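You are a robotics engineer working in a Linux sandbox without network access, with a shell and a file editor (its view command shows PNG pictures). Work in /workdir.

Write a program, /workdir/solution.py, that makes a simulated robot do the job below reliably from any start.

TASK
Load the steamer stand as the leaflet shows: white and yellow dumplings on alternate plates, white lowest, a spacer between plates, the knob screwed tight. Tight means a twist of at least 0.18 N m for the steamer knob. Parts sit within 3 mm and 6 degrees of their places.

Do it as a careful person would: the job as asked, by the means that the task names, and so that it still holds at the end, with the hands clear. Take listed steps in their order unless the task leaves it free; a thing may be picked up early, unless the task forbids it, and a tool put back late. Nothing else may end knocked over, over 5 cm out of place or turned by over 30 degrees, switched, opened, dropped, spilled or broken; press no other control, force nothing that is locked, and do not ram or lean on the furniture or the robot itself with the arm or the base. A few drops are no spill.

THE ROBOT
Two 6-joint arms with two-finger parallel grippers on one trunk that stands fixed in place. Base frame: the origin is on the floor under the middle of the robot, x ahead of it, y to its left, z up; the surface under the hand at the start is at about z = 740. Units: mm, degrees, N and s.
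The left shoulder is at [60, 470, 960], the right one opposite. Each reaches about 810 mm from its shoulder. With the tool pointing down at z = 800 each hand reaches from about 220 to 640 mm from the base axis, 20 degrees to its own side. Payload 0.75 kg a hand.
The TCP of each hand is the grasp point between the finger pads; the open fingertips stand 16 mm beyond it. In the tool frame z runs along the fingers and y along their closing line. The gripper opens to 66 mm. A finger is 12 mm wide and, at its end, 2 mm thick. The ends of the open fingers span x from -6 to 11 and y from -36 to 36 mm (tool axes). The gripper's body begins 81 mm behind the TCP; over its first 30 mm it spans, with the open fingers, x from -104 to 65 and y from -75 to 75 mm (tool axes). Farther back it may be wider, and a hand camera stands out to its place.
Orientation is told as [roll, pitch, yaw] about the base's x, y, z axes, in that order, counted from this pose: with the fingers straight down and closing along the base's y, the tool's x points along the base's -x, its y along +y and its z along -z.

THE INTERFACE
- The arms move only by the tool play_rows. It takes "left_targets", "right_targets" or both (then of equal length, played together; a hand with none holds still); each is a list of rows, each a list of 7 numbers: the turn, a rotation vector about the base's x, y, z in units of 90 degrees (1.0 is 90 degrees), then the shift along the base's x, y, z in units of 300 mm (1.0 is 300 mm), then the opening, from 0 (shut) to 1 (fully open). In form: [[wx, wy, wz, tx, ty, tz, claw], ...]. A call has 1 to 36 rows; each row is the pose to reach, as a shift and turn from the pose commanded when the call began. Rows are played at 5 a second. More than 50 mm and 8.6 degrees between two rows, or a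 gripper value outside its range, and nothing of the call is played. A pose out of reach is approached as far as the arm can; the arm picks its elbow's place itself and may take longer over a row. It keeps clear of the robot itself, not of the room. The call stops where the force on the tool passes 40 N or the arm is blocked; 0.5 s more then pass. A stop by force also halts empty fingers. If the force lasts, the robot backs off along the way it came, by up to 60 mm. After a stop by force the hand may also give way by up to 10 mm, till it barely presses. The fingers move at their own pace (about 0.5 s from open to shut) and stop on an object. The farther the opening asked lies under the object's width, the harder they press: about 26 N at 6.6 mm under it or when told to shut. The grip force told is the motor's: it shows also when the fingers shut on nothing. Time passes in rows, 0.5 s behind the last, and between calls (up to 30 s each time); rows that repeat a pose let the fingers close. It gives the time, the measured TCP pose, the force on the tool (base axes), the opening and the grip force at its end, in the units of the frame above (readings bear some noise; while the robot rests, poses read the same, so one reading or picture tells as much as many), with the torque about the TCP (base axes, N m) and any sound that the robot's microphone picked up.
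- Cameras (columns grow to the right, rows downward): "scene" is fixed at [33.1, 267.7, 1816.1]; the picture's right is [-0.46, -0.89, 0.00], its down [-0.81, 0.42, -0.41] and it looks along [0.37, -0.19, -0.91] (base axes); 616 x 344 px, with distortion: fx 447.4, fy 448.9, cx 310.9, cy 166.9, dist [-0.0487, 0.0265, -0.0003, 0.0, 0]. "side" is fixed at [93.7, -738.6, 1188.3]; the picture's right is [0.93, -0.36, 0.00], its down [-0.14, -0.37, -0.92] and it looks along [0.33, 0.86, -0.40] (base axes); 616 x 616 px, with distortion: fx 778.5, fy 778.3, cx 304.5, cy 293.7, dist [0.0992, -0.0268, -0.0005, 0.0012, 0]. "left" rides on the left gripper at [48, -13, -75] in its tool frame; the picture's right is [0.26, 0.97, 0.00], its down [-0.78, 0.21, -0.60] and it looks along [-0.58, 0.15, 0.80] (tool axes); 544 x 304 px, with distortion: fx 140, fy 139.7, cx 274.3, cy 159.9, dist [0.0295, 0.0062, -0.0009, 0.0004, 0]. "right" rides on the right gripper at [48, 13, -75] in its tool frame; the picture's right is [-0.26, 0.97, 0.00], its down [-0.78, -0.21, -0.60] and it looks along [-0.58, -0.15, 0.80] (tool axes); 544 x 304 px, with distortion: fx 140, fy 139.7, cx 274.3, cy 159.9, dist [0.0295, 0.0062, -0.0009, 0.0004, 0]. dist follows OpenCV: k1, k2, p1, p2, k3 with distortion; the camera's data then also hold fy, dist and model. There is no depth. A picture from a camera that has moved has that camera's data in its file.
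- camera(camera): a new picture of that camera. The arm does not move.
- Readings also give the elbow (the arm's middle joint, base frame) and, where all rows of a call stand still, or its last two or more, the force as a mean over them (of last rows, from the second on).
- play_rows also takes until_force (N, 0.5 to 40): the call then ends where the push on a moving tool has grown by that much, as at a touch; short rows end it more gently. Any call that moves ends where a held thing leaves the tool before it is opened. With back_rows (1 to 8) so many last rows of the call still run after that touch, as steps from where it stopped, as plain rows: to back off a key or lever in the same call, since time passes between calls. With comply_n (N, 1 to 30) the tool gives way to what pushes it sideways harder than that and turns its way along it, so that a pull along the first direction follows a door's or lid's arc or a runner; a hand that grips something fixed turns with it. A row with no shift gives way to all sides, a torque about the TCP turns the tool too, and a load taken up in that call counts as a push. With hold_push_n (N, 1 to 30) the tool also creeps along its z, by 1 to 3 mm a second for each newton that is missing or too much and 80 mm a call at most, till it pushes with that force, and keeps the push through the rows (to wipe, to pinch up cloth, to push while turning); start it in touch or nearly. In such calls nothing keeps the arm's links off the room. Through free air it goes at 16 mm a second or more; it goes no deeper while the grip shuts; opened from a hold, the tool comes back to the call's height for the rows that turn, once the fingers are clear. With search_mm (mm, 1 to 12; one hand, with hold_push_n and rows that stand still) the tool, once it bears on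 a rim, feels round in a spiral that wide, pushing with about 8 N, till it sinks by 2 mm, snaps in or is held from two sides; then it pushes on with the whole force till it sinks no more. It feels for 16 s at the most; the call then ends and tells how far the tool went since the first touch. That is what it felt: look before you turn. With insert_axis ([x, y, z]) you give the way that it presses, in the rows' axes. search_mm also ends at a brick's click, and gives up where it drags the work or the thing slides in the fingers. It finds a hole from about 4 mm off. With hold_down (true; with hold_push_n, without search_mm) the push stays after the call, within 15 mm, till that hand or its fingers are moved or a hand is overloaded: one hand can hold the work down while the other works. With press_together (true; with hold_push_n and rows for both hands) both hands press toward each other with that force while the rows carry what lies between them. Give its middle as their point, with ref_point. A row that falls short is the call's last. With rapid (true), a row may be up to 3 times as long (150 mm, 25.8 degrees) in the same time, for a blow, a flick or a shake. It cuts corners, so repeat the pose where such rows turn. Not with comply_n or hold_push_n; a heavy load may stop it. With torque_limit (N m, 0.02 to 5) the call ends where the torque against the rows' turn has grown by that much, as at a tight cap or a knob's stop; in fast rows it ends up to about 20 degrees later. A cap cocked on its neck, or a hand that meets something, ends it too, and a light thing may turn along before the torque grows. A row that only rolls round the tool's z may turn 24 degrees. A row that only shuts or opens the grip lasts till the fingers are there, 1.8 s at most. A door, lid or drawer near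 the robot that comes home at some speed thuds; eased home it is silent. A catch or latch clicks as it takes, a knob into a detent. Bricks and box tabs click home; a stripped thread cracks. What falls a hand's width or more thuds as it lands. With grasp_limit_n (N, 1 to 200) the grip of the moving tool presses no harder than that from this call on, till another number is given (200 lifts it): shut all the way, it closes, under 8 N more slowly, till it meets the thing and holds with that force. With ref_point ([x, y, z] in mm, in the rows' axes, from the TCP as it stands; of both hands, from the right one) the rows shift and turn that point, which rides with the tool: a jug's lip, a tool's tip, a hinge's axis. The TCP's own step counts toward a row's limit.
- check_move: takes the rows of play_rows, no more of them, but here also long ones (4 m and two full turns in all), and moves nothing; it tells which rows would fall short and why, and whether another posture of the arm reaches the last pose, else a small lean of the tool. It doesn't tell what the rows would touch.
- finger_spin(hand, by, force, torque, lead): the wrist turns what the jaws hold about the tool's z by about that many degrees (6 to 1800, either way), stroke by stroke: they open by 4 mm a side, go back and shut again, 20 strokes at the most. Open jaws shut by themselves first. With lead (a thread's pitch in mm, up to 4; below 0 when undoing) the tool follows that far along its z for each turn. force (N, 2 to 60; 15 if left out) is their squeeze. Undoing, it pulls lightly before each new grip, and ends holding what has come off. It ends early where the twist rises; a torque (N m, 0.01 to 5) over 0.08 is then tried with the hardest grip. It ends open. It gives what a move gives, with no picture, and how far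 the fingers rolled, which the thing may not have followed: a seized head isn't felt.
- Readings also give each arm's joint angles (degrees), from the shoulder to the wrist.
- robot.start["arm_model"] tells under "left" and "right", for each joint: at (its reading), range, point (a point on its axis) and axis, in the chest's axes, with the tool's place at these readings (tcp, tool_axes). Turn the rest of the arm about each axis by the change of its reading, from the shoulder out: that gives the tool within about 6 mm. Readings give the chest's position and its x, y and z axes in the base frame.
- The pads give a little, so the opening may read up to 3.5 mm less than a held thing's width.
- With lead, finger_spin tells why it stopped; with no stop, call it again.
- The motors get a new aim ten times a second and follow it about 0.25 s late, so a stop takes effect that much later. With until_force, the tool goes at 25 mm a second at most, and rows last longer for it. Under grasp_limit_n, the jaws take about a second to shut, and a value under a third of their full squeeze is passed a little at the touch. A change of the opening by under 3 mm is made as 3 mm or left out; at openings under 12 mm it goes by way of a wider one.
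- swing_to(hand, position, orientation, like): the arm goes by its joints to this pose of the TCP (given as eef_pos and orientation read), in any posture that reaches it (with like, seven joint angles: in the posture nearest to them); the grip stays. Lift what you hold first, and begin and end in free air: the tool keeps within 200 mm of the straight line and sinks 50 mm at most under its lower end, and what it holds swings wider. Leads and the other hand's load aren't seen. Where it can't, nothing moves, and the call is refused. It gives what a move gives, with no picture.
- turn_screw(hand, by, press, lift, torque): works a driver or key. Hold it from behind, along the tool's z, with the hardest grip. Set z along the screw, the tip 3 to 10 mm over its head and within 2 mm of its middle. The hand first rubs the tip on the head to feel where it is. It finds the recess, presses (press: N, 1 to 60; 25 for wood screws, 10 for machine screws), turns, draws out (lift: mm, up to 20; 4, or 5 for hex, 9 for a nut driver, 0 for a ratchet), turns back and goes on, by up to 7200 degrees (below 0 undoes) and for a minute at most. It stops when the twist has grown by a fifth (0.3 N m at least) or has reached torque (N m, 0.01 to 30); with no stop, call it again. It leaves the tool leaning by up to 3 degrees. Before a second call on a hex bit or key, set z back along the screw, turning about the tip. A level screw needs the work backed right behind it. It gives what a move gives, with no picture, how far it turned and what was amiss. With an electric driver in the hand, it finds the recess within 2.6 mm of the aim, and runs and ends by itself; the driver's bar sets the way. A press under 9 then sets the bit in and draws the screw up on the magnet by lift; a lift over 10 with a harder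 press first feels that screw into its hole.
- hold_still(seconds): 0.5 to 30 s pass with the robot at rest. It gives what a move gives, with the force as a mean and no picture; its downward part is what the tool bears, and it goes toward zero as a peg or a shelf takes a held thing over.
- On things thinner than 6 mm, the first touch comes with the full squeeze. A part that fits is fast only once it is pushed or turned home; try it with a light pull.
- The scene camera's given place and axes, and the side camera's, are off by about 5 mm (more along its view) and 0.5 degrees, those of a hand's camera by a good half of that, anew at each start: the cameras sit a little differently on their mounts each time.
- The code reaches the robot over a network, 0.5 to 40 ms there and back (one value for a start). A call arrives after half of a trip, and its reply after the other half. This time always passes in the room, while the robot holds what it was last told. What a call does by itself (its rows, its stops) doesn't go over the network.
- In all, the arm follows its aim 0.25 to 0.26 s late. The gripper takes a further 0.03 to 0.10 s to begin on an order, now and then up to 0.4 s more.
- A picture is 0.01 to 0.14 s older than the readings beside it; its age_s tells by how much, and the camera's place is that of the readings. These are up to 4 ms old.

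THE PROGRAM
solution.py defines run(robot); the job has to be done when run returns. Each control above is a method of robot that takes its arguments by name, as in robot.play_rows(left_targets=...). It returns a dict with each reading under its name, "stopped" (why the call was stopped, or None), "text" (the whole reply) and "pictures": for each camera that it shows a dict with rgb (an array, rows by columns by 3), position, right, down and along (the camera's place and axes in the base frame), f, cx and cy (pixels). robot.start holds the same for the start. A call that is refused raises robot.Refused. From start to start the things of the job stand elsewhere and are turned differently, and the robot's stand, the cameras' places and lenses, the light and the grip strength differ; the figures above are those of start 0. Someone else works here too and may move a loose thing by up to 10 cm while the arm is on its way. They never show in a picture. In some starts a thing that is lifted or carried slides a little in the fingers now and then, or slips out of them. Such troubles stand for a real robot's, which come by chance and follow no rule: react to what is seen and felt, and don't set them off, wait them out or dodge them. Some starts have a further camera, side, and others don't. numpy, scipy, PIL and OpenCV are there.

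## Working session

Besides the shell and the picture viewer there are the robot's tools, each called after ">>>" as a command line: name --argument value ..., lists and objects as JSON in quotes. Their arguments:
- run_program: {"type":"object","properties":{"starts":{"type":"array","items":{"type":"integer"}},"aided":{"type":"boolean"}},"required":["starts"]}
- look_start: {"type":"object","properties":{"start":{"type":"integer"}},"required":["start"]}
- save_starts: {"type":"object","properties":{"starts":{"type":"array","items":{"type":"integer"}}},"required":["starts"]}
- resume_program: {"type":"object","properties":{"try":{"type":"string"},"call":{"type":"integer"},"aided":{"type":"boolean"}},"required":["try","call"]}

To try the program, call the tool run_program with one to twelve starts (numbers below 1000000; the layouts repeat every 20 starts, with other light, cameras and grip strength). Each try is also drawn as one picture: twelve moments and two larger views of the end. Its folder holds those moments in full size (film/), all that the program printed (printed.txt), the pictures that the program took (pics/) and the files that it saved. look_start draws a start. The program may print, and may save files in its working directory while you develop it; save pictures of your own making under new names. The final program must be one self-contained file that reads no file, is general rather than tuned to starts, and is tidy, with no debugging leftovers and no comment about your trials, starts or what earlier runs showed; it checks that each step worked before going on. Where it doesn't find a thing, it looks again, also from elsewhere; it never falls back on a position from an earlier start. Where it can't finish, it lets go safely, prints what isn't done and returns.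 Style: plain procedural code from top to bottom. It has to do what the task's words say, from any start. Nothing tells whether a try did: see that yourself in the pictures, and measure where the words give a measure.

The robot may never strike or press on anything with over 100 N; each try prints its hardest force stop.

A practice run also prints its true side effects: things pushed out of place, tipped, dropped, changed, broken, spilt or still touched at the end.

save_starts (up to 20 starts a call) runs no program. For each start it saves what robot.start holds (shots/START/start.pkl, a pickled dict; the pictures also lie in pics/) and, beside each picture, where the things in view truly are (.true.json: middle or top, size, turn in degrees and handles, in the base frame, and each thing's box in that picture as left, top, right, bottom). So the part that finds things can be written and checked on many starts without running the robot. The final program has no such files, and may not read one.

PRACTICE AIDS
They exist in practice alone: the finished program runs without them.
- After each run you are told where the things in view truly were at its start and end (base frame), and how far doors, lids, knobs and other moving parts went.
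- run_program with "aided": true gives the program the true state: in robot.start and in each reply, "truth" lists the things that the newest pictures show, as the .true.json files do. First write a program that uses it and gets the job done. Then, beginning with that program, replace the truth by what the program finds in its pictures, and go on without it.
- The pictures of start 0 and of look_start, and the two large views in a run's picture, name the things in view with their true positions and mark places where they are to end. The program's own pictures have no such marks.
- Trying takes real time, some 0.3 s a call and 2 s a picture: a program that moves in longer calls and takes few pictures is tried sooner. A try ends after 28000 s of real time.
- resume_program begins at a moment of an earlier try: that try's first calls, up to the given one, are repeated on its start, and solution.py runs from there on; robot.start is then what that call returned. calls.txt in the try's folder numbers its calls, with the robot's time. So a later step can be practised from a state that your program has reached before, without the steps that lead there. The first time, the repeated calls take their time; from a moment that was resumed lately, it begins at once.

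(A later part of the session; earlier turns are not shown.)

```bash
cd /workdir && cat src/p5*.py src/p6*.py
```

```text
# ---------------------------------------------------------------- planning

def shell(low, high):
    """Points on the faces of a box."""
    ticks = [np.linspace(a, b, int((b - a) / 9) + 2) for a, b in zip(low, high)]
    points = np.stack(np.meshgrid(*ticks), -1).reshape(-1, 3)
    return points[((points == low) | (points == high)).any(1)]


def gripper_points(hand, opening):
    """Points on a gripper in its tool frame."""
    body = np.concatenate([shell(*box) for box in GRIPPER_BOXES]) * [1, SIDE[hand], 1]
    fingers = [np.linspace(corners[:-1], corners[1:], 5).reshape(-1, 3) for corners in finger_corners(opening)]
    return np.concatenate([body] + fingers)


def part_points(part):
    """Points on a part, in its own frame."""
    profile = PROFILE.get(part["kind"], [(60, 5), (PLATE_RADIUS, PLATE_FLAT), (9, 0)])
    return np.concatenate([ring(height * UP, radius + 1, 8 + int(radius / 2))[:, 0] for radius, height in profile])


def obstacles(but=None):
    """What the hands keep clear of, as upright cylinders: x, y, radius and top."""
    wide = 1e5
    solids = [(0, 0, wide, TABLE), (-wide, 0, wide + PLATFORM_EDGE, PLATFORM_TOP), (0, 0, 130, 2000)]
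    solids += [(*shoulder(hand)[:2], 110, 1010) for hand in HANDS]
    solids += [(wide, 0, wide - STATE["far"] - 0.3 * height, TABLE + height) for height in (40, 100, 200, 330)]
    for part in STATE["parts"]:
        if part is but:
            continue
        if lean(part["pose"]) > 20:
            solids.append((*middle(part)[:2], RADIUS[part["kind"]] + 9, middle(part)[2] + RADIUS[part["kind"]]))
        else:
            profile = PROFILE.get(part["kind"], [(PLATE_RADIUS, PLATE_FLAT - 2.5), (9, PLATE_TOP)])
            solids += [(*part["pose"][:2, 3], radius, part["pose"][2, 3] + top) for radius, top in profile]
    return np.array(solids)


def crowding(poses, points, solids, extra=0.0):
    """From 0 (clear) to 1 (touching), how near these tool points come to the solids at each pose."""
    wanted = np.clip(3 - 0.07 * points[:, 2], 2, 9) + extra
    worst = []
    for pose in poses:
        places = apply(pose, points)
        near = solids[(length(solids[:, :2] - pose[:2, 3]) < solids[:, 2] + 230)
                      & (solids[:, 3] > places[:, 2].min() - wanted.max())]
        low = places[:, 2] < near[near[:, 3] < 1000, 3].max(initial=0) + wanted
        low[::7] = True
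        beside = np.maximum(length(places[low, None, :2] - near[:, :2]) - near[:, 2], 0)
        above = np.maximum(places[low, None, 2] - near[:, 3], 0)
        worst.append(1 - (np.hypot(beside, above) / wanted[low, None]).min(initial=1))
    return np.array(worst)


def travel(hand, pose):
    """Go to a pose by the joints, no higher than it takes to keep clear of everything."""
    arm = STATE[hand]
    points = gripper_points(hand, max(arm["opening"], arm["width"]))
    if arm["holds"]:
        points = np.vstack([points, apply(arm["grip"], part_points(arm["holds"]))])
    ends = [tool_pose(hand), pose]
    solids = obstacles(arm["holds"])
    routes = []
    for level in np.arange(min(end[2, 3] for end in ends), 1120, 25):
        raised = [shifted(end, (level - end[2, 3]) * UP) for end in ends if level > end[2, 3] + 1]
        stops = np.clip(joints_for(hand, np.array(raised + [pose])), JOINT_LOW, JOINT_HIGH)
        path = np.linspace(np.vstack([arm["joints"], stops[:-1]]), stops, 30).reshape(-1, 6)
        nearness = crowding(tool_pose(hand, path), points, solids, 12)
        routes.append((nearness.max() + 0.0003 * level, stops))
        if nearness.max() < 0.05:
            break
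    for joints in min(routes, key=lambda route: route[0])[1]:
        swing(hand, joints, 32 if arm["holds"] else 44)


def park(hand):
    """Leave the middle of the table to the other hand, and keep it in view."""
    if abs(STATE[hand]["joints"] - PARKED).max() > 5:
        STATE[hand]["opening"] = FULL_OPENING
        travel(hand, tool_pose(hand, PARKED))


def overlook(hand, spot, turned=0, tilt=30, height=230):
    """A picture from above a spot, or from as near to there as the hand gets."""
    park(OTHER[hand])
    STATE[hand]["opening"] = FULL_OPENING
    shifts = grid(400, 20).reshape(-1, 3)
    places = np.r_[spot[:2], TABLE + height] + np.vstack([shifts + rise * UP for rise in (0, 40, 80)])
    places = places[np.argsort(length(places - np.r_[spot[:2], TABLE + height]))]
    poses = frame(places, attitude(bearing(places - shoulder(hand)) + SIDE[hand] * turned, tilt))
    points, solids = gripper_points(hand, FULL_OPENING), obstacles()
    for pose in poses[joint_margin(joints_for(hand, poses)) > 4]:
        if crowding([pose], points, solids, 15)[0] < 0.05:
            travel(hand, pose)
            break
    return look(hand)


def grasps(part, tilts):
    """Tool poses for taking a part. The jaws close level and across its axis."""
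    kind, pose, spot = part["kind"], part["pose"], middle(part)
    if abs(pose[2, 2]) > 0.97:
        headings, tips = YAWS, max(spot[2] + TIP_HEIGHT[kind] - MIDDLE[kind], TABLE + 4)
    else:
        headings, tips = bearing(pose[:3, 2]) + np.array([0, 180]), spot[2] + 4 - RADIUS[kind]
    axes = attitude(headings[:, None], tilts).reshape(-1, 3, 3)
    places = spot - axes @ [0 if kind == "knob" else 2, 0, 9]
    places[:, 2] = tips - (axes @ finger_corners(0)[0, 0].T)[:, 2].min(1)
    return frame(places, axes)


def strain(hand, poses, rise):
    """What it costs a hand to come down on these poses from this height; infinite out of reach."""
    margin = np.minimum(*[joint_margin(joints_for(hand, shifted(poses, height * UP))) for height in (0, rise)])
    rolls = [joints_for(hand, shifted(poses, height * UP))[..., 5] for height in (0, rise)]
    swerve = abs(rolls[0] - rolls[1])
    return np.where((margin > 0) & (swerve < 60), np.exp(-abs(margin) / 8) + swerve / 60, np.inf), rolls[0]


def plan(part, picks, goals, rise, hands=HANDS):
    """The best way to bring a part to one of its goals: hand, tool pose at the pick and goal."""
    places = goals @ np.linalg.inv(part["pose"]) @ picks[:, None]
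    solids = obstacles(part)
    best = (np.inf, None, None, None)
    for hand in hands:
        pick_cost, pick_roll = strain(hand, picks[:, None], HOVER)
        place_cost, place_roll = strain(hand, places, rise)
        # The camera measures best what lies straight below it.
        slant = 1 + picks[:, None, 2, :3] @ CAMERA_SIGHT
        if STATE[hand]["holds"]:
            pick_cost = 0
        costs = pick_cost + place_cost + abs(pick_roll - place_roll) / 400 + 2 * slant
        costs = costs + abs(pick_roll - STATE[hand]["joints"][5]) / 2000
        points = gripper_points(hand, GRIP_WIDTH[part["kind"]] + 14)
        known = {}
        for i, j in zip(*np.unravel_index(np.argsort(costs, None), costs.shape)):
            cost = costs[i, j]
            if cost >= best[0]:
                break
            for pose in (places[i, j], picks[i])[:1 if STATE[hand]["holds"] else 2]:
                key = (pose + 0.0012).round(2).tobytes()
                if key not in known:
                    known[key] = crowding([pose], points, solids)[0]
                cost += 4 * known[key] if known[key] < 0.7 else np.inf
            if cost < best[0]:
                best = (cost, hand, picks[i], goals[j])
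    return best[1:]


# -------------------------------------------------- calibration and survey

def sighting(view, part):
    """Where a view shows a part and how surely, both in the camera's own frame."""
    large = part["kind"] in FLAT
    found = fit([view], part["kind"], part["pose"], [8, 8, 12, 3 * large, 3 * large, 8 * (part["kind"] == "plate")])
    information = found["information"] * np.outer(*[[1, 1, 1, large, large, large]] * 2)
    noise = np.diag([0.3, 0.3, 0.5, 0.7, 0.7, 100]) ** 2
    sight = part["pose"][:3, 3] - view["pose"][:3, 3]
    noise[:3, :3] += np.outer(sight, sight) * (0.003 if large else 0.05) ** 2
    information = np.linalg.solve(np.eye(6) + information @ noise, information)
    axes = np.kron(np.eye(2), view["pose"][:3, :3])
    return view, np.linalg.inv(view["pose"]) @ found["pose"], axes.T @ information @ axes


def calibrate(views, marks):
    """Find the errors of both arms at which all sightings of each mark agree on one place."""
    values = np.concatenate([STATE[hand]["errors"] for hand in HANDS] + [mark["pose"][:2, 3] for mark in marks])
    prior = np.r_[np.tile(ERROR_SPREAD, 2) ** -2, np.zeros(2 * len(marks))]
    for scale in (100, 30, 10, 5, 3, 3):
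        normal, pull = np.diag(prior + 1e-4), prior * values
        for view in views:
            errors = values[18 * HANDS.index(view["hand"]):][:18]
            view["trials"] = np.linalg.inv([camera_pose(view, errors + 0.01 * e) for e in np.eye(19, 18)])
        for k, mark in enumerate(marks):
            place = np.r_[values[36 + 2 * k:][:2], mark["pose"][2, 3], 1]
            for view, seen, information in mark["sightings"]:
                misses = np.c_[view["trials"][:, :3] @ place - seen[:3, 3],
                               np.degrees(np.cross(seen[:3, 2], view["trials"][:, :3, 2]))]
                slopes = np.zeros((6, len(values)))
                slopes[:, 18 * HANDS.index(view["hand"]):][:, :18] = (misses[:18] - misses[18]).T / 0.01
                slopes[:3, 36 + 2 * k:][:, :2] = view["trials"][18, :3, :2]
                weighted = slopes.T @ information / (1 + misses[18] @ information @ misses[18] / scale ** 2)
                normal += weighted @ slopes
                pull += weighted @ misses[18]
        values = values - np.linalg.solve(normal, pull)
    for k, hand in enumerate(HANDS):
        STATE[hand]["errors"] = values[18 * k:][:18]
    for k, mark in enumerate(marks):
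        mark["pose"][:2, 3] = values[36 + 2 * k:][:2]
    for view in views:
        view["pose"] = camera_pose(view, STATE[view["hand"]]["errors"])


def landmarks(views, kinds, gate):
    """Parts of these kinds that several views show, each with its sightings."""
    marks = []
    for view in views:
        for kind in kinds:
            for part in detect(view, kind):
                if part["score"] < (0.6 if kind in GOLDEN else 0.4):
                    continue
                same = [mark for mark in marks if mark["kind"] == kind and apart(mark["pose"], part["pose"]) < gate]
                if not same:
                    marks.append(dict(part, sightings=[]))
                (same or marks)[-1]["sightings"].append(sighting(view, part))
    return [mark for mark in marks if len(mark["sightings"]) > 1]


def sweep(ahead=0):
    return [overlook(hand, (x + ahead, SIDE[hand] * y), turned, tilt)
            for hand in HANDS for x, y, turned, tilt in SWEEP]


def nearer_hand(spot):
    return min(HANDS, key=lambda hand: length(spot[:2] - shoulder(hand)[:2]))


def survey():
    """Calibrate both arms, first from high up and then close to the parts, and find every part."""
    STATE["parts"] = []
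    views = sweep()
    calibrate(views, landmarks(views, FLAT, 60))
    marks = landmarks(views, (*FLAT, "yellow"), 20)
    calibrate(views, marks)
    for kind in (*FLAT, "yellow"):
        find(views, kind)
        require(known(kind), f"no {NAME[kind]} is in sight")
    STATE["far"] = max(part["pose"][0, 3] for part in STATE["parts"]) + 60
    stand = middle(deck())
    close = []
    for kind in ("yellow", "plate"):
        centre = np.mean([middle(part) for part in known(kind)], axis=0)
        hand = nearer_hand(centre)
        close += [overlook(hand, stand, 340, 35, 215), overlook(hand, centre, 340, 30, 150),
                  overlook(hand, centre - [50, 0, 0], 180, 0, 130), overlook(hand, centre - [90, 0, 0], 40, 30, 120),
                  overlook(hand, stand - [150, 0, 0], 90, 10, 210)]
    views = close + views
    for part in STATE["parts"]:
        clear = [uncovered(view, part) for view in views if shown(view, part) > 0.5]
        fits = [(view, best_fit([view], part["kind"], [part["pose"]], 3)) for view in clear]
        part["sightings"] = [sighting(view, found) for view, found in fits if found["score"] > 0.45]
    calibrate(views, STATE["parts"])
    print(*[STATE[h]["errors"].round(1) for h in HANDS], sep="\n")  # DEBUG
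    for kind in filter(missing, COUNT):
        find(close, kind)
    for kind in filter(missing, COUNT):
        find(views, kind)
        require(not missing(kind), f"a {NAME[kind]} is not in sight")
    STATE["far"] = max(part["pose"][0, 3] for part in STATE["parts"]) + 60
    places = np.float32([middle(part)[:2] for part in known(*SOFT)])
    centre, size, angle = cv2.minAreaRect(places)
    STATE["tray"] = cv2.boxPoints((centre, np.add(size, 2 * TRAY_MARGIN), angle))
    rims = [ring(middle(part), RADIUS[part["kind"]], 16)[:, 0, :2] for part in STATE["parts"]]
    STATE["table"] = cv2.convexHull(np.float32(np.vstack(rims + [STATE["tray"]])))


def review(views):
    """Bring what is known about the parts up to date with these views."""
    for part in list(STATE["parts"]):
        chosen = best_views(views, part)
        if not part["placed"] and part["kind"] != "stand" and len(chosen) > 1 and not locate(part, chosen):
            forget(part)
    for kind in filter(missing, ("plate", "spacer", "knob") * len(known("stand"))):
        seats = next_seat(kind, np.arange(0, 120, 5) if kind == "plate" else [0])
        chosen = best_views(views, {"kind": kind, "pose": seats[0]})
        found = chosen and best_fit(chosen, kind, seats, 3)
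        print("  on the rod?", kind, found and found["score"])  # DEBUG
        if found and found["score"] > 0.45:
            STATE["parts"].append({"kind": kind, "pose": found["pose"], "placed": True})
    if known("stand") and best_views(views, deck()) and not locate(deck(), best_views(views, deck())):
        follow_stand(views)
    for kind in filter(missing, COUNT):
        find(views, kind)
    for kind in filter(missing, COUNT if known("stand") else ()):
        find(views, kind, strayed=True)


def follow_stand(views):
    """Find the stand again after it has been shifted with all that is on it."""
    top = deck()
    found = [part for view in views for part in detect(view, top["kind"], top["pose"][2, 3])
             if apart(part["pose"], top["pose"]) < 130]
    require(found, "the stand is not in sight")
    pose = max(found, key=lambda part: part["score"])["pose"]
    change = pose @ np.linalg.inv(top["pose"])
    for part in known("stand") + placed(*COUNT):
        part["pose"] = shifted(change, -change[2, 3] * UP) @ part["pose"]


def search(spot):
    """Look round a spot from several sides, and over the whole table if something stays missing."""
    hand = nearer_hand(spot)
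    views = [overlook(OTHER[hand], spot, 330, 30, 215)]
    for x, y, turned, tilt in ((-30, -70, 330, 30), (0, 70, 270, 25), (-60, 0, 180, 0)):
        views.append(overlook(hand, spot + [x, SIDE[hand] * y, 0], turned, tilt, 170))
    review(views)
    if any(map(missing, COUNT)):
        review(views + sweep(STATE["far"] - FIRST_REACH - 60))
```

```bash
cd /workdir && cat src/p7*.py src/p8*.py dev/wrap.py
```

```text
# ---------------------------------------------------------- handling parts

def gauge(hand, view):
    """Measure how the held part sits in the fingers."""
    arm = STATE[hand]
    kind, grip = arm["holds"]["kind"], arm["grip"]
    local = dict(view, pose=np.linalg.inv(tool_pose(hand, view["joints"])) @ view["pose"])
    shifts = grid(9, 1.5).reshape(-1, 3)[:, [0, 2, 1]]
    angles = (0, -5, 5, -10, 10) if kind == "plate" else (0,)
    poses = [frame([0, 0, 0], about(1, pitch)) @ grip @ frame([0, 0, 0], about(2, yaw))
             for pitch in angles for yaw in angles]
    scores = np.array([match(local, kind, pose, shifts) for pose in poses]) - 0.02 * length(shifts)
    i, j = np.unravel_index(scores.argmax(), scores.shape)
    spread = [3, 3, 3, 4, 4, 4] if kind == "plate" else [2, 1, 2, 0.5, 0.5 if kind in SOFT else 3, 0.5]
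    fits = [fit([local], kind, guess, spread, (4, 3, 2, 1.5)) for guess in (grip, shifted(poses[i], shifts[j]))]
    found = fits[int(fits[1]["share"] > fits[0]["share"] + 0.1)]
    print("  gauge", len(LOG) - 1, found["pose"][:3, 3] - grip[:3, 3], turn_vector(found["pose"][:3, :3] @ grip[:3, :3].T), "share %.2f %.2f" % (fits[0]["share"], fits[1]["share"]), "width", arm["width"])  # DEBUG
    if found["share"] > 0.4:
        arm["grip"] = found["pose"]
    arm["holds"]["pose"] = tool_pose(hand) @ arm["grip"]


def seize(part, goals, rise, tilts=TILTS, hands=HANDS):
    """Shut a hand on a part so that it can be brought to one of these goals. Gives that hand."""
    kind = part["kind"]
    STATE["busy"] = part
    for _ in range(3):
        hand, grasp, _ = plan(part, grasps(part, tilts), goals, rise, hands)
        require(hand, f"no hand gets at the {NAME[kind]}")
        print("== take", kind, len(LOG), hand, "head %.0f tilt %.0f" % (bearing(np.cross(UP, grasp[:3, 1])), np.degrees(np.arcsin(grasp[2, 0]))))  # DEBUG
        arm, before = STATE[hand], part["pose"]
        park(OTHER[hand])
        arm["opening"] = GRIP_WIDTH[kind] + 14
        travel(hand, shifted(grasp, HOVER * UP))
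        require(locate(part, [look(hand)]), f"the {NAME[kind]} is not where it was")
        grasp = part["pose"] @ np.linalg.inv(before) @ grasp
        if apart(before, part["pose"]) < 5:
            break
    descend(hand, grasp, (22, 8, 0))
    set_opening(hand, 0, 3, grasp_limit_n=SQUEEZE.get(kind, 200))
    print("  width", arm["width"])  # DEBUG
    require(0.72 < arm["width"] / GRIP_WIDTH[kind] < 1.15, f"the fingers missed the {NAME[kind]}")
    grip = np.linalg.inv(tool_pose(hand)) @ part["pose"]
    grip[1, 3] -= apply(grip, MIDDLE[kind] * UP)[1]
    arm.update(holds=part, grip=grip)
    return hand


def take(part, goals, rise, tilts=TILTS, hands=HANDS):
    hand = seize(part, goals, rise, tilts, hands)
    part["placed"] = False
    STATE[hand]["load"] = WEIGHT.get(part["kind"], 0.0)
    glide(hand, shifted(tool_pose(hand), HOVER * UP))
    gauge(hand, look(hand))
    return hand


def holding_at(hand, goal):
    """The tool pose at which the held part has this pose."""
    return goal @ np.linalg.inv(STATE[hand]["grip"])


def carry(hand, goals, rise):
    """Bring the held part over the best of its goals. Gives that goal and the view from there."""
    part = STATE[hand]["holds"]
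    goal = plan(part, tool_pose(hand)[None], goals, rise, [hand])[2]
    require(goal is not None, f"the {NAME[part['kind']]} sits too badly in the fingers")
    travel(hand, shifted(holding_at(hand, goal), rise * UP))
    view = look(hand)
    gauge(hand, view)
    return goal, view


def aim(goal, view):
    """A goal on the stand, corrected by where this view shows the stand."""
    before = deck()["pose"]
    require(locate(deck(), [view]), "the stand is not where it was")
    return deck()["pose"] @ np.linalg.inv(before) @ goal


def let_go(hand, goal, rise):
    arm = STATE[hand]
    part = arm["holds"]
    part["pose"] = goal
    arm.update(holds=None, load=0.0)
    set_opening(hand, GRIP_WIDTH[part["kind"]] + (5 if part["kind"] in SOFT else 12), 3)
    glide(hand, shifted(tool_pose(hand), rise * UP), 25)


def set_down(hand, goal):
    """Lower the held part onto its goal, let it go and see where it has come to rest."""
    arm = STATE[hand]
    part, place = arm["holds"], holding_at(hand, goal)
    descend(hand, place, (20, 6), 0.9)
    arm["load"] = 0.0
    miss = glide(hand, place, 4, free=False)
    print("  set down", miss)  # DEBUG
    let_go(hand, goal, HOVER)
    view = look(hand)
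    require(locate(part, [view]), f"the {NAME[part['kind']]} did not stay where it was put")
    return view


def free_spots(part, keep_clear=()):
    """Places on the bare table with room round this part, the nearest first."""
    spots = (np.r_[middle(part)[:2], TABLE] + grid(400, 10)).reshape(-1, 3)
    radius = RADIUS[part["kind"]]
    room = np.minimum(-inside(STATE["tray"], spots), inside(STATE["table"], spots)) - radius + 15
    for other in [*STATE["parts"], *keep_clear]:
        if other is not part:
            extent = PLATE_RADIUS + 15 if other["kind"] == "stand" else RADIUS[other["kind"]]
            room = np.minimum(room, length((spots - middle(other))[:, :2]) - radius - extent)
    reach = np.max([length((spots - shoulder(hand))[:, :2]) for hand in HANDS], axis=0)
    costs = length(spots - middle(part)) + 12 * np.maximum(35 - room, 0) + 2 * np.maximum(reach - 640, 0)
    return spots[room > 10][np.argsort(costs[room > 10])]


def inside(polygon, spots):
    return np.array([cv2.pointPolygonTest(polygon, (float(x), float(y)), True) for x, y, _ in spots])


def move(part, spots, attitudes):
    """Put a part down at the first of these spots to which a hand can bring it."""
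    for spot in spots[:120:15]:
        goals = frame(spot, attitudes)
        if plan(part, grasps(part, TILTS), goals, HOVER)[0]:
            hand = take(part, goals, HOVER)
            set_down(hand, carry(hand, goals, HOVER)[0])
            return True
    return False


def stand_up(part, keep_clear=()):
    """Set a small part upright on a free spot, laying it down anew first where one grip won't do."""
    STATE["busy"] = part
    for _ in range(3):
        spots = free_spots(part, keep_clear)
        if move(part, spots, about(2, YAWS)):
            return
        away = bearing(shoulder(nearer_hand(spots[0])) - spots[0]) + np.arange(-40, 41, 20)
        lying = about(2, away)[:, None] @ about(1, 90) @ about(2, YAWS)
        move(part, spots + RADIUS[part["kind"]] * UP, lying.reshape(-1, 3, 3))
    raise RuntimeError(f"the {NAME[part['kind']]} could not be set upright")


def ready(kind, goals, rise, tilts=TILTS, hands=HANDS):
    """The loose part of this kind nearest to the goals, upright and where it can be taken."""
    loose = [part for part in known(kind) if not part["placed"]]
    require(loose, f"no {NAME[kind]} is in sight")
    loose.sort(key=lambda part: apart(part["pose"], goals[0]))
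    for part in loose:
        if lean(part["pose"]) > 20:
            stand_up(part)
        if plan(part, grasps(part, tilts), goals, rise, hands)[0]:
            return part
    spots = free_spots(loose[0])
    near = length((spots - shoulder(nearer_hand(goals[0, :3, 3])))[:, :2]) < UPRIGHT_REACH
    move(loose[0], spots[near], about(2, YAWS))
    return loose[0]


def thread(hand, goal):
    """Lower the held part over the rod to its seat, feeling round for the rod if need be."""
    part = STATE[hand]["holds"]
    entry = TABLE + ROD_TOP - goal[2, 3]
    for aside in [np.zeros(3), np.zeros(3), *(1.6 * toward(np.arange(0, 720, 144)))]:
        place = holding_at(hand, shifted(goal, aside))
        descend(hand, place, (entry + 12, entry + 5), 0.7)
        misses = (glide(hand, shifted(place, (entry - depth) * UP), 4, free=False) for depth in (7, 17))
        misses = (print("  in", miss) or miss for miss in misses)  # DEBUG
        if all(miss[2] < 4.5 for miss in misses):
            break
        glide(hand, shifted(place, (entry + 16) * UP))
        gauge(hand, look(hand))
    else:
        raise RuntimeError(f"the {part['kind']} does not go onto the rod")
    place = holding_at(hand, goal)
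    for height in np.linspace(entry - 17, 6, int(entry / 50) + 2)[1:]:
        require(glide(hand, shifted(place, height * UP), 10)[2] < 5, f"the {part['kind']} jams on the rod")
    miss = glide(hand, place, 4, free=False)
    print("  seat", miss)  # DEBUG
    require(miss[2] < 4, f"the {part['kind']} does not reach its seat")
    part["placed"] = True
    let_go(hand, goal, entry + 30)


# ----------------------------------------------------------------- the job

def stand_spot():
    """The nearest place for the stand at which both hands can load it and one can turn the knob."""
    stand = deck()
    spots = (np.r_[middle(stand)[:2], TABLE] + grid(250, 5)).reshape(-1, 3)
    reaches = [length((spots - shoulder(hand))[:, :2]) for hand in HANDS]
    excess = [np.min(reaches, 0) - UPRIGHT_REACH, np.max(reaches, 0) - LEANING_REACH,
              RADIUS["stand"] - inside(STATE["table"], spots), PLATE_RADIUS + 8 + inside(STATE["tray"], spots)]
    costs = length(spots - middle(stand))
    costs += 120 * (reaches[HANDS.index(nearer_hand(STATE["tray"].mean(0)))] > UPRIGHT_REACH)
    for part in known("plate", "spacer", "knob"):
        distance = length((spots - middle(part))[:, :2])
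        if part["kind"] == "plate":
            excess.append(2 * PLATE_RADIUS + 15 - distance)
        else:
            costs += 60 * (distance < STAND_ROOM)
    return spots[(costs + 30 * np.maximum(excess, 0).sum(0)).argmin()]


def draw_stand_near():
    require(known("stand"), "the stand is not in sight")
    stand, spot = deck(), stand_spot()
    print("stand spot", spot, middle(stand))  # DEBUG
    planned = {"kind": "stand", "pose": frame(spot)}
    for part in known("spacer", "knob"):
        if length((middle(part) - spot)[:2]) < STAND_ROOM or lean(part["pose"]) > 20:
            stand_up(part, [planned])
    if apart(stand["pose"], planned["pose"]) > 6:
        require(move(stand, [spot], stand["pose"][None, :3, :3]), "no hand gets at the stand")


def stagger_error(plate):
    """By how much a plate on the stand has to turn to stand crosswise to the one below it."""
    plates = placed("plate")
    wanted = bearing(plates[0]["pose"][:3, 0]) + STAGGER * (len(plates) - 1)
    return wrapped(wanted - bearing(plate["pose"][:3, 0]), 2 * STAGGER)


def square_plate():
    """Turn the top plate by its hub until its wells lie between those of the plate below."""
    plate = deck()
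    for _ in range(3):
        if abs(stagger_error(plate)) < 2:
            return
        print("stagger", stagger_error(plate))  # DEBUG
        goal = nudged(plate["pose"], np.eye(6)[5] * stagger_error(plate))
        hand = seize(plate, goal[None], HOVER)
        glide(hand, holding_at(hand, goal), 4, free=False)
        let_go(hand, goal, TABLE + ROD_TOP + 30 - goal[2, 3])
        aim(goal, look(hand))
    require(abs(stagger_error(plate)) < 3, "the plate does not stay turned as it should")


def add_plate(level):
    if len(placed("plate")) == level:
        yaws = YAWS
        if level:
            yaws = bearing(placed("plate")[0]["pose"][:3, 0]) + STAGGER * (level + np.array([0, 2, 4]))
        goals = next_seat("plate", yaws)
        rise = TABLE + ROD_TOP + 18 - goals[0, 2, 3]
        plate = ready("plate", goals, rise)
        # A held plate hides the stand, so the hand measures it beforehand and the other one keeps watch.
        hand, grasp, goal = plan(plate, grasps(plate, TILTS), goals, rise)
        park(OTHER[hand])
        travel(hand, shifted(goal @ np.linalg.inv(plate["pose"]) @ grasp, rise * UP))
        aim(goal, look(hand))
        goals = next_seat("plate", yaws)
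        take(plate, goals, rise, hands=[hand])
        goal = carry(hand, goals, rise)[0]
        require(apart(aim(goal, look(OTHER[hand])), goal) < 6, "the stand is not where it was")
        thread(hand, goal)
        aim(goal, look(hand))
    square_plate()


def add_spacer(level):
    if len(placed("spacer")) == level:
        goals = next_seat("spacer", YAWS)
        rise = TABLE + ROD_TOP + 18 - goals[0, 2, 3]
        hand = take(ready("spacer", goals, rise), goals, rise)
        thread(hand, aim(*carry(hand, goals, rise)))
        aim(goals[0], look(hand))


def well_seats(well):
    return frame(apply(deck()["pose"], well + WELL_FLOOR * UP), about(2, YAWS))


def in_well(part, well, tolerance):
    return length(middle(part) - apply(well_seats(well)[0], MIDDLE[part["kind"]] * UP)) < tolerance


def add_dumpling(kind, well):
    for tolerance in (1.8, 1.8, 1.8, 2.2, 2.6):
        seated = [part for part in known(kind) if in_well(part, well, tolerance)]
        if seated:
            seated[0]["placed"] = True
            return
        dumpling = ready(kind, well_seats(well), HOVER)
        hand = take(dumpling, well_seats(well), HOVER)
        goal = aim(*carry(hand, well_seats(well), HOVER))
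        goal = aim(goal, set_down(hand, goal))
        print("  off by", (dumpling["pose"] - goal)[:2, 3])  # DEBUG
    raise RuntimeError("the dumpling does not stay in the middle of its well")


def over_knob(hand, height):
    """The upright tool pose on the rod's axis from which a stroke begins."""
    joints = joints_for(hand, frame(np.r_[deck()["pose"][:2, 3], TABLE + height], attitude(0, 0)))
    joints[5] = SIDE[hand] * STROKE_END
    return tool_pose(hand, joints)


def stroke_left(hand):
    return SIDE[hand] * STATE[hand]["joints"][5] + STROKE_END


def press(hand, force):
    """Bear down on what the hand grips, so that the stand stays flat and still."""
    STATE[hand]["load"] = -force
    glide(hand, shifted(tool_pose(hand, STATE[hand]["expected"]), (-0.5 if force else 0.5) * UP), free=False)


def start_knob():
    """Set the knob on the rod and turn it until its thread holds against a light pull."""
    if placed("knob"):
        return
    hand = nearer_hand(middle(deck()))
    arm, goals, upright = STATE[hand], next_seat("knob", YAWS), np.zeros(1)
    knob = ready("knob", goals, 18, upright, [hand])
    take(knob, goals, 18, upright, [hand])
    for aside in [np.zeros(3), *(1.5 * toward(np.arange(0, 720, 144)))]:
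        travel(hand, over_knob(hand, KNOB_GRIP + 28))
        view = look(hand)
        gauge(hand, view)
        require(length(arm["grip"][:2, 3]) < 3.5 and lean(arm["grip"]) > 174, "the knob sits askew in the fingers")
        aim(goals[0], view)
        place = over_knob(hand, KNOB_GRIP)
        place = shifted(place, (next_seat("knob", 0) - place @ arm["grip"])[:3, 3] + aside)
        descend(hand, place, (15, 8), 0.7)
        miss = glide(hand, shifted(place, -3 * UP), 3, free=False)
        print("  knob on", miss, arm["grip"][:3, 3])  # DEBUG
        press(hand, 4)
        print("  pressed", (tool_pose(hand) - place)[:3, 3])  # DEBUG
        roll(hand, stroke_left(hand))
        lowest = tool_pose(hand)
        print("  rolled", (tool_pose(hand) - place)[:3, 3])  # DEBUG
        arm["load"] = 0.0
        miss = glide(hand, shifted(lowest, 7 * UP), 4, free=False)
        print("  pull", miss)  # DEBUG
        if miss[2] < -3.5:
            glide(hand, lowest, 4, free=False)
            knob.update(pose=next_seat("knob", 0), placed=True)
            arm["holds"] = None
            set_opening(hand, GRIP_WIDTH["knob"] + 16)
            return
    raise RuntimeError("the knob does not take the thread")


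def grip_knob(hand):
    STATE[hand]["opening"] = GRIP_WIDTH["knob"] + 16
    if apart(tool_pose(hand), deck()["pose"]) < 8 and lean(tool_pose(hand)) > 176:
        glide(hand, shifted(tool_pose(hand), 18 * UP))
        roll(hand, stroke_left(hand) - 2 * STROKE_END)
    else:
        park(OTHER[hand])
        travel(hand, over_knob(hand, KNOB_GRIP + 35))
    aim(np.eye(4), look(hand))
    descend(hand, over_knob(hand, KNOB_GRIP), (8, 0), 0.8)
    set_opening(hand, 0, 2, grasp_limit_n=200)
    require(abs(STATE[hand]["width"] - GRIP_WIDTH["knob"]) < 4, "the fingers missed the knob")


def tighten_knob():
    """Screw the knob down stroke by stroke, in small steps once the twist rises.

    The twist counts from what the wrist and the free thread take by themselves.
    """
    hand = nearer_hand(middle(deck()))
    STATE["busy"] = deck()
    twist = 0.0
    for _ in range(16):
        grip_knob(hand)
        press(hand, KNOB_PRESS)
        rising = [0.0]
        while stroke_left(hand) > 12 and len(rising) - np.argmax(rising) < 4:
            step = 12 if twist > 0.08 else 35 if STATE["screwed"] > 1200 else 105
            step = min(step, stroke_left(hand))
            STATE["twists"].append(roll(hand, step))
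            STATE["screwed"] += step
            twist = STATE["twists"][-1] - np.median(STATE["twists"][:15])
            print("  screwed %.0f %.2f %.2f" % (STATE["screwed"], STATE["twists"][-1], twist), tool_pose(hand)[:3, 3], LOG[-1][2][hand + "_contact_force"], STATE[hand]["width"])  # DEBUG
            if twist > 0.08:
                rising.append(twist)
            if min(rising[-2:]) > TIGHT + 0.01:
                break
        press(hand, 0)
        set_opening(hand, GRIP_WIDTH["knob"] + 16)
        if min(rising[-2:]) > TIGHT + 0.01:
            return
    raise RuntimeError("the knob does not come tight")


def withdraw():
    """Put down whatever is held and bring both hands up clear of the work."""
    for hand in HANDS:
        arm = STATE[hand]
        part = arm["holds"]
        if part and part["placed"]:
            arm["holds"] = part = None
        arm["load"] = WEIGHT.get(part["kind"], 0.0) if part else 0.0
        if not part and arm["opening"] == 0:
            set_opening(hand, arm["width"] + 12)
        pose = tool_pose(hand)
        heights = np.arange(TABLE + ROD_TOP + 60 - pose[2, 3], 0, -10)
        above = [pose for pose in shifted(pose, np.outer(heights, UP)) if joint_margin(joints_for(hand, pose)) > -3]
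        if above:
            glide(hand, above[0])
        if part:
            for spot in free_spots(part)[:120:15]:
                goals = frame(spot, about(2, YAWS))
                if plan(part, tool_pose(hand)[None], goals, HOVER, [hand])[0]:
                    set_down(hand, carry(hand, goals, HOVER)[0])
                    break


def persist(step, arguments):
    """Do a step; after a mishap, look at how things stand and take it up from there."""
    for attempt in range(6):
        try:
            if attempt:
                withdraw()
            if attempt and step is not survey:
                search(middle(STATE["busy"]))
            if known("stand"):
                STATE["busy"] = deck()
            step(*arguments)
            return True
        except (RuntimeError, STATE["robot"].Refused) as mishap:
            print(f"Mishap: {mishap}.")
    return False


def run(robot):
    begin(robot)
    steps = [("find the parts", survey), ("bring the stand within reach", draw_stand_near)]
    for level, filling in enumerate(FILLINGS):
        steps.append((f"put on plate {level + 1}", add_plate, level))
        if level < COUNT["spacer"]:
            steps.append((f"put a spacer on plate {level + 1}", add_spacer, level))
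        for well in well_centres():
            steps.append((f"put a {NAME[filling]} on plate {level + 1}", add_dumpling, filling, well))
        steps.append((f"check the turn of plate {level + 1}", square_plate))
    steps += [("put on the knob", start_knob), ("screw the knob tight", tighten_knob)]
    while steps and persist(steps[0][1], steps[0][2:]):
        steps.pop(0)
    withdraw()
    for hand in HANDS:
        park(hand)
    print("Not done: " + "; ".join(step[0] for step in steps) if steps else "The steamer is loaded.")


# ======== development wrapper ========
import pickle, time, traceback
np.set_printoptions(suppress=True, precision=2, linewidth=200)
LOG = []
def small(p): return {'kind': p['kind'], 'pose': p['pose'].copy(), 'placed': p.get('placed')}
class Logged:
    def __init__(self, robot):
        self.robot = robot; self.start = robot.start; self.Refused = robot.Refused
        LOG.append(('start', {}, self.slim(robot.start), {}))
    def slim(self, r):
        return {k: v for k, v in r.items() if k not in ('scene', 'side', 'left', 'right')}
    def __getattr__(self, name):
        def call(**kw):
            r = getattr(self.robot, name)(**kw)
            st = {h: {k: (v.copy() if hasattr(v, 'copy') else v) for k, v in STATE[h].items() if k != 'mounts'} for h in HANDS}
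            for h in HANDS: st[h]['holds'] = st[h]['holds'] and small(st[h]['holds'])
            if name == 'camera':
                st['parts'] = [small(p) for p in STATE['parts']]
            LOG.append((name, kw, self.slim(r), st))
            if r.get('stopped'): print('  [call %d %s stopped: %s]' % (len(LOG) - 1, name, r['stopped']))
            return r
        return call
_run = run
def run(robot):
    t = time.process_time()
    import io, sys, contextlib
    buf = io.StringIO()
    try:
        with contextlib.redirect_stdout(buf): _run(Logged(robot))
    except Exception: traceback.print_exc(limit=-4, file=sys.stdout); traceback.print_exc(file=buf)
    finally:
        open('trace.txt', 'w').write(buf.getvalue())
        print(*[l[:110] for l in buf.getvalue().splitlines() if l[:1].isupper()][-8:], sep='\n')
        pickle.dump(LOG, open('log.pkl', 'wb'))
        print('calls', len(LOG), 'pics', sum(l[0] == 'camera' for l in LOG), 'cpu %.0f' % (time.process_time() - t))
```

>>> run_program --starts '[20,21,23,24]'

```text
start 20: the program ran to its end; ended at 126 s after 51 calls; force stops 0; side effects: none; picture: runs/016_start20/film.png
truly, at the start (base frame, mm): steamer stand middle [384.0, 64.0, 826.0], turned -95.0 degrees; steamer plate middle [266.0, 275.0, 754.0], turned -90.0 degrees; white dumpling middle [351.0, -130.0, 759.0], turned 5.0 degrees; white dumpling middle [330.0, -186.0, 759.0], turned 31.0 degrees; white dumpling middle [308.0, -239.0, 759.0], turned -72.0 degrees; brass spacer middle [286.0, 122.0, 750.0], turned -115.0 degrees; steamer plate middle [457.0, 266.0, 754.0], turned -60.0 degrees; yellow dumpling middle [457.0, -170.0, 759.0], turned -18.0 degrees; yellow dumpling middle [437.0, -223.0,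 759.0], turned -177.0 degrees; yellow dumpling middle [417.0, -279.0, 759.0], turned 103.0 degrees; brass spacer middle [272.0, 78.0, 750.0], turned -75.0 degrees; steamer plate middle [258.0, 474.0, 754.0], turned -40.0 degrees; white dumpling middle [404.0, -151.0, 759.0], turned -142.0 degrees; white dumpling middle [383.0, -203.0, 759.0], turned -8.0 degrees; white dumpling middle [363.0, -257.0, 759.0], turned 32.0 degrees; brass spacer middle [308.0, -52.0, 750.0], turned -90.0 degrees
truly, at the end (base frame, mm): steamer stand middle [408.0, 7.0, 826.0], turned -104.0 degrees; steamer plate middle [266.0, 275.0, 754.0], turned -90.0 degrees; white dumpling middle [351.0, -130.0, 759.0], turned 5.0 degrees; white dumpling middle [330.0, -186.0, 759.0], turned 31.0 degrees; white dumpling middle [308.0, -239.0, 759.0], turned -72.0 degrees; brass spacer middle [286.0, 122.0, 750.0], turned -115.0 degrees; steamer plate middle [457.0, 266.0, 754.0], turned -60.0 degrees; yellow dumpling middle [457.0, -170.0, 759.0], turned -18.0 degrees; yellow dumpling middle [437.0, -223.0, 759.0], turned -177.0 degrees; yellow dumpling middle [417.0, -279.0, 759.0], turned 103.0 degrees; brass spacer middle [272.0, 78.0, 750.0], turned -75.0 degrees; steamer plate middle [258.0, 474.0, 754.0], turned -40.0 degrees; white dumpling middle [404.0, -151.0, 759.0], turned -142.0 degrees; white dumpling middle [383.0, -203.0, 759.0], turned -8.0 degrees; white dumpling middle [363.0, -257.0, 759.0], turned 32.0 degrees; brass spacer middle [308.0, -52.0, 750.0], turned -90.0 degrees
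Traceback (most recent call last):
  File "solution.py", line 1536, in run
    while steps and persist(steps[0][1], steps[0][2:]):
                    ~~~~~~~^^^^^^^^^^^^^^^^^^^^^^^^^^^
  File "solution.py", line 1518, in persist
    step(*arguments)
    ~~~~^^^^^^^^^^^^
  File "solution.py", line 1036, in survey
    calibrate(views, STATE["parts"])
    ~~~~~~~~~^^^^^^^^^^^^^^^^^^^^^^^
  File "solution.py", line 971, in calibrate
    misses = np.c_[view["trials"][:, :3] @ place - seen[:3, 3],
                   ~~~~^^^^^^^^^^
KeyError: 'trials'
Traceback (most recent call last):
KeyError: 'trials'
calls 52 pics 24 cpu 50

start 21: the program ran to its end; ended at 126 s after 51 calls; force stops 0; side effects: none; picture: runs/016_start21/film.png
truly, at the start (base frame, mm): steamer stand middle [471.0, 15.0, 826.0], turned -74.0 degrees; steamer plate middle [308.0, 213.0, 754.0], turned -85.0 degrees; white dumpling middle [326.0, -208.0, 759.0], turned 31.0 degrees; white dumpling middle [333.0, -268.0, 759.0], turned 57.0 degrees; white dumpling middle [337.0, -324.0, 759.0], turned -45.0 degrees; brass spacer middle [324.0, -8.0, 750.0], turned -126.0 degrees; steamer plate middle [508.0, 229.0, 754.0], turned -71.0 degrees; yellow dumpling middle [438.0, -196.0, 759.0], turned 9.0 degrees; yellow dumpling middle [445.0, -252.0, 759.0], turned -150.0 degrees; yellow dumpling middle [452.0, -311.0, 759.0], turned 129.0 degrees; brass spacer middle [278.0, 60.0, 750.0], turned -67.0 degrees; steamer plate middle [316.0, 405.0, 754.0], turned -40.0 degrees; white dumpling middle [382.0, -203.0, 759.0], turned -115.0 degrees; white dumpling middle [388.0, -259.0, 759.0], turned 19.0 degrees; white dumpling middle [394.0, -316.0, 759.0], turned 59.0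 degrees; brass spacer middle [269.0, 20.0, 750.0], turned -89.0 degrees
truly, at the end (base frame, mm): steamer stand middle [471.0, 15.0, 826.0], turned -74.0 degrees; steamer plate middle [308.0, 213.0, 754.0], turned -85.0 degrees; white dumpling middle [326.0, -208.0, 759.0], turned 31.0 degrees; white dumpling middle [333.0, -268.0, 759.0], turned 57.0 degrees; white dumpling middle [337.0, -324.0, 759.0], turned -45.0 degrees; brass spacer middle [324.0, -8.0, 750.0], turned -126.0 degrees; steamer plate middle [508.0, 229.0, 754.0], turned -71.0 degrees; yellow dumpling middle [438.0, -196.0, 759.0], turned 9.0 degrees; yellow dumpling middle [445.0, -252.0, 759.0], turned -150.0 degrees; yellow dumpling middle [452.0, -311.0, 759.0], turned 129.0 degrees; brass spacer middle [278.0, 60.0, 750.0], turned -67.0 degrees; steamer plate middle [316.0, 405.0, 754.0], turned -40.0 degrees; white dumpling middle [382.0, -203.0, 759.0], turned -115.0 degrees; white dumpling middle [388.0, -259.0, 759.0], turned 19.0 degrees; white dumpling middle [394.0, -316.0, 759.0], turned 59.0 degrees; brass spacer middle [269.0, 20.0, 750.0], turned -89.0 degrees
Traceback (most recent call last):
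  File "solution.py", line 1536, in run
    while steps and persist(steps[0][1], steps[0][2:]):
                    ~~~~~~~^^^^^^^^^^^^^^^^^^^^^^^^^^^
  File "solution.py", line 1518, in persist
    step(*arguments)
    ~~~~^^^^^^^^^^^^
  File "solution.py", line 1036, in survey
    calibrate(views, STATE["parts"])
    ~~~~~~~~~^^^^^^^^^^^^^^^^^^^^^^^
  File "solution.py", line 971, in calibrate
    misses = np.c_[view["trials"][:, :3] @ place - seen[:3, 3],
                   ~~~~^^^^^^^^^^
KeyError: 'trials'
Traceback (most recent call last):
KeyError: 'trials'
calls 52 pics 24 cpu 49

start 23: the program ran to its end; ended at 126 s after 51 calls; force stops 0; side effects: none; picture: runs/016_start23/film.png
truly, at the start (base frame, mm): steamer stand middle [459.0, 15.0, 826.0], turned -108.0 degrees; steamer plate middle [298.0, 212.0, 754.0], turned -95.0 degrees; white dumpling middle [381.0, -208.0, 759.0], turned 30.0 degrees; white dumpling middle [386.0, -268.0, 759.0], turned 56.0 degrees; white dumpling middle [390.0, -325.0, 759.0], turned -46.0 degrees; brass spacer middle [267.0, 94.0, 750.0], turned -78.0 degrees; steamer plate middle [498.0, 225.0, 754.0], turned -65.0 degrees; yellow dumpling middle [494.0, -199.0, 759.0], turned 8.0 degrees; yellow dumpling middle [499.0, -255.0, 759.0], turned -152.0 degrees; yellow dumpling middle [505.0, -314.0, 759.0], turned 128.0 degrees; brass spacer middle [305.0, 35.0, 750.0], turned -87.0 degrees; steamer plate middle [308.0, 422.0, 754.0], turned -37.0 degrees; white dumpling middle [438.0, -204.0, 759.0], turned -117.0 degrees; white dumpling middle [442.0, -260.0, 759.0], turned 18.0 degrees; white dumpling middle [446.0, -318.0, 759.0], turned 57.0 degrees; brass spacer middle [262.0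, 25.0, 750.0], turned -99.0 degrees
truly, at the end (base frame, mm): steamer stand middle [498.0, -42.0, 826.0], turned -108.0 degrees; steamer plate middle [298.0, 212.0, 754.0], turned -95.0 degrees; white dumpling middle [381.0, -208.0, 759.0], turned 30.0 degrees; white dumpling middle [386.0, -268.0, 759.0], turned 56.0 degrees; white dumpling middle [390.0, -325.0, 759.0], turned -46.0 degrees; brass spacer middle [267.0, 94.0, 750.0], turned -78.0 degrees; steamer plate middle [498.0, 225.0, 754.0], turned -65.0 degrees; yellow dumpling middle [494.0, -199.0, 759.0], turned 8.0 degrees; yellow dumpling middle [499.0, -255.0, 759.0], turned -152.0 degrees; yellow dumpling middle [505.0, -314.0, 759.0], turned 128.0 degrees; brass spacer middle [305.0, 35.0, 750.0], turned -87.0 degrees; steamer plate middle [308.0, 422.0, 754.0], turned -37.0 degrees; white dumpling middle [438.0, -204.0, 759.0], turned -117.0 degrees; white dumpling middle [442.0, -260.0, 759.0], turned 18.0 degrees; white dumpling middle [446.0, -318.0, 759.0], turned 57.0 degrees; brass spacer middle [262.0, 25.0, 750.0], turned -99.0 degrees
Traceback (most recent call last):
  File "solution.py", line 1536, in run
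    while steps and persist(steps[0][1], steps[0][2:]):
                    ~~~~~~~^^^^^^^^^^^^^^^^^^^^^^^^^^^
  File "solution.py", line 1518, in persist
    step(*arguments)
    ~~~~^^^^^^^^^^^^
  File "solution.py", line 1036, in survey
    calibrate(views, STATE["parts"])
    ~~~~~~~~~^^^^^^^^^^^^^^^^^^^^^^^
  File "solution.py", line 971, in calibrate
    misses = np.c_[view["trials"][:, :3] @ place - seen[:3, 3],
                   ~~~~^^^^^^^^^^
KeyError: 'trials'
Traceback (most recent call last):
KeyError: 'trials'
calls 52 pics 24 cpu 50

start 24: the program ran to its end; ended at 124 s after 51 calls; force stops 0; side effects: none; picture: runs/016_start24/film.png
truly, at the start (base frame, mm): steamer stand middle [448.0, -59.0, 826.0], turned -116.0 degrees; steamer plate middle [316.0, 175.0, 754.0], turned -90.0 degrees; white dumpling middle [341.0, -274.0, 759.0], turned 29.0 degrees; white dumpling middle [345.0, -334.0, 759.0], turned 55.0 degrees; white dumpling middle [348.0, -391.0, 759.0], turned -47.0 degrees; brass spacer middle [264.0, 66.0, 750.0], turned -61.0 degrees; steamer plate middle [527.0, 185.0, 754.0], turned -82.0 degrees; yellow dumpling middle [453.0, -266.0, 759.0], turned 7.0 degrees; yellow dumpling middle [458.0, -322.0, 759.0], turned -152.0 degrees; yellow dumpling middle [463.0, -381.0, 759.0], turned 127.0 degrees; brass spacer middle [254.0, 2.0, 750.0], turned -88.0 degrees; steamer plate middle [316.0, 355.0, 754.0], turned -40.0 degrees; white dumpling middle [397.0, -271.0, 759.0], turned -117.0 degrees; white dumpling middle [401.0, -327.0, 759.0], turned 17.0 degrees; white dumpling middle [405.0, -384.0, 759.0], turned 57.0 degrees; brass spacer middle [236.0, -40.0, 750.0], turned -65.0 degrees
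truly, at the end (base frame, mm): steamer stand middle [448.0, -59.0, 826.0], turned -116.0 degrees; steamer plate middle [316.0, 175.0, 754.0], turned -90.0 degrees; white dumpling middle [341.0, -274.0, 759.0], turned 29.0 degrees; white dumpling middle [345.0, -334.0, 759.0], turned 55.0 degrees; white dumpling middle [348.0, -391.0, 759.0], turned -47.0 degrees; brass spacer middle [264.0, 66.0, 750.0], turned -61.0 degrees; steamer plate middle [527.0, 185.0, 754.0], turned -82.0 degrees; yellow dumpling middle [453.0, -266.0, 759.0], turned 7.0 degrees; yellow dumpling middle [458.0, -322.0, 759.0], turned -152.0 degrees; yellow dumpling middle [463.0, -381.0, 759.0], turned 127.0 degrees; brass spacer middle [254.0, 2.0, 750.0], turned -88.0 degrees; steamer plate middle [316.0, 355.0, 754.0], turned -40.0 degrees; white dumpling middle [397.0, -271.0, 759.0], turned -117.0 degrees; white dumpling middle [401.0, -327.0, 759.0], turned 17.0 degrees; white dumpling middle [405.0, -384.0, 759.0], turned 57.0 degrees; brass spacer middle [236.0, -40.0, 750.0], turned -65.0 degrees
Traceback (most recent call last):
  File "solution.py", line 1536, in run
    while steps and persist(steps[0][1], steps[0][2:]):
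                    ~~~~~~~^^^^^^^^^^^^^^^^^^^^^^^^^^^
  File "solution.py", line 1518, in persist
    step(*arguments)
    ~~~~^^^^^^^^^^^^
  File "solution.py", line 1036, in survey
    calibrate(views, STATE["parts"])
    ~~~~~~~~~^^^^^^^^^^^^^^^^^^^^^^^
  File "solution.py", line 971, in calibrate
    misses = np.c_[view["trials"][:, :3] @ place - seen[:3, 3],
                   ~~~~^^^^^^^^^^
KeyError: 'trials'
Traceback (most recent call last):
KeyError: 'trials'
calls 52 pics 24 cpu 50
```

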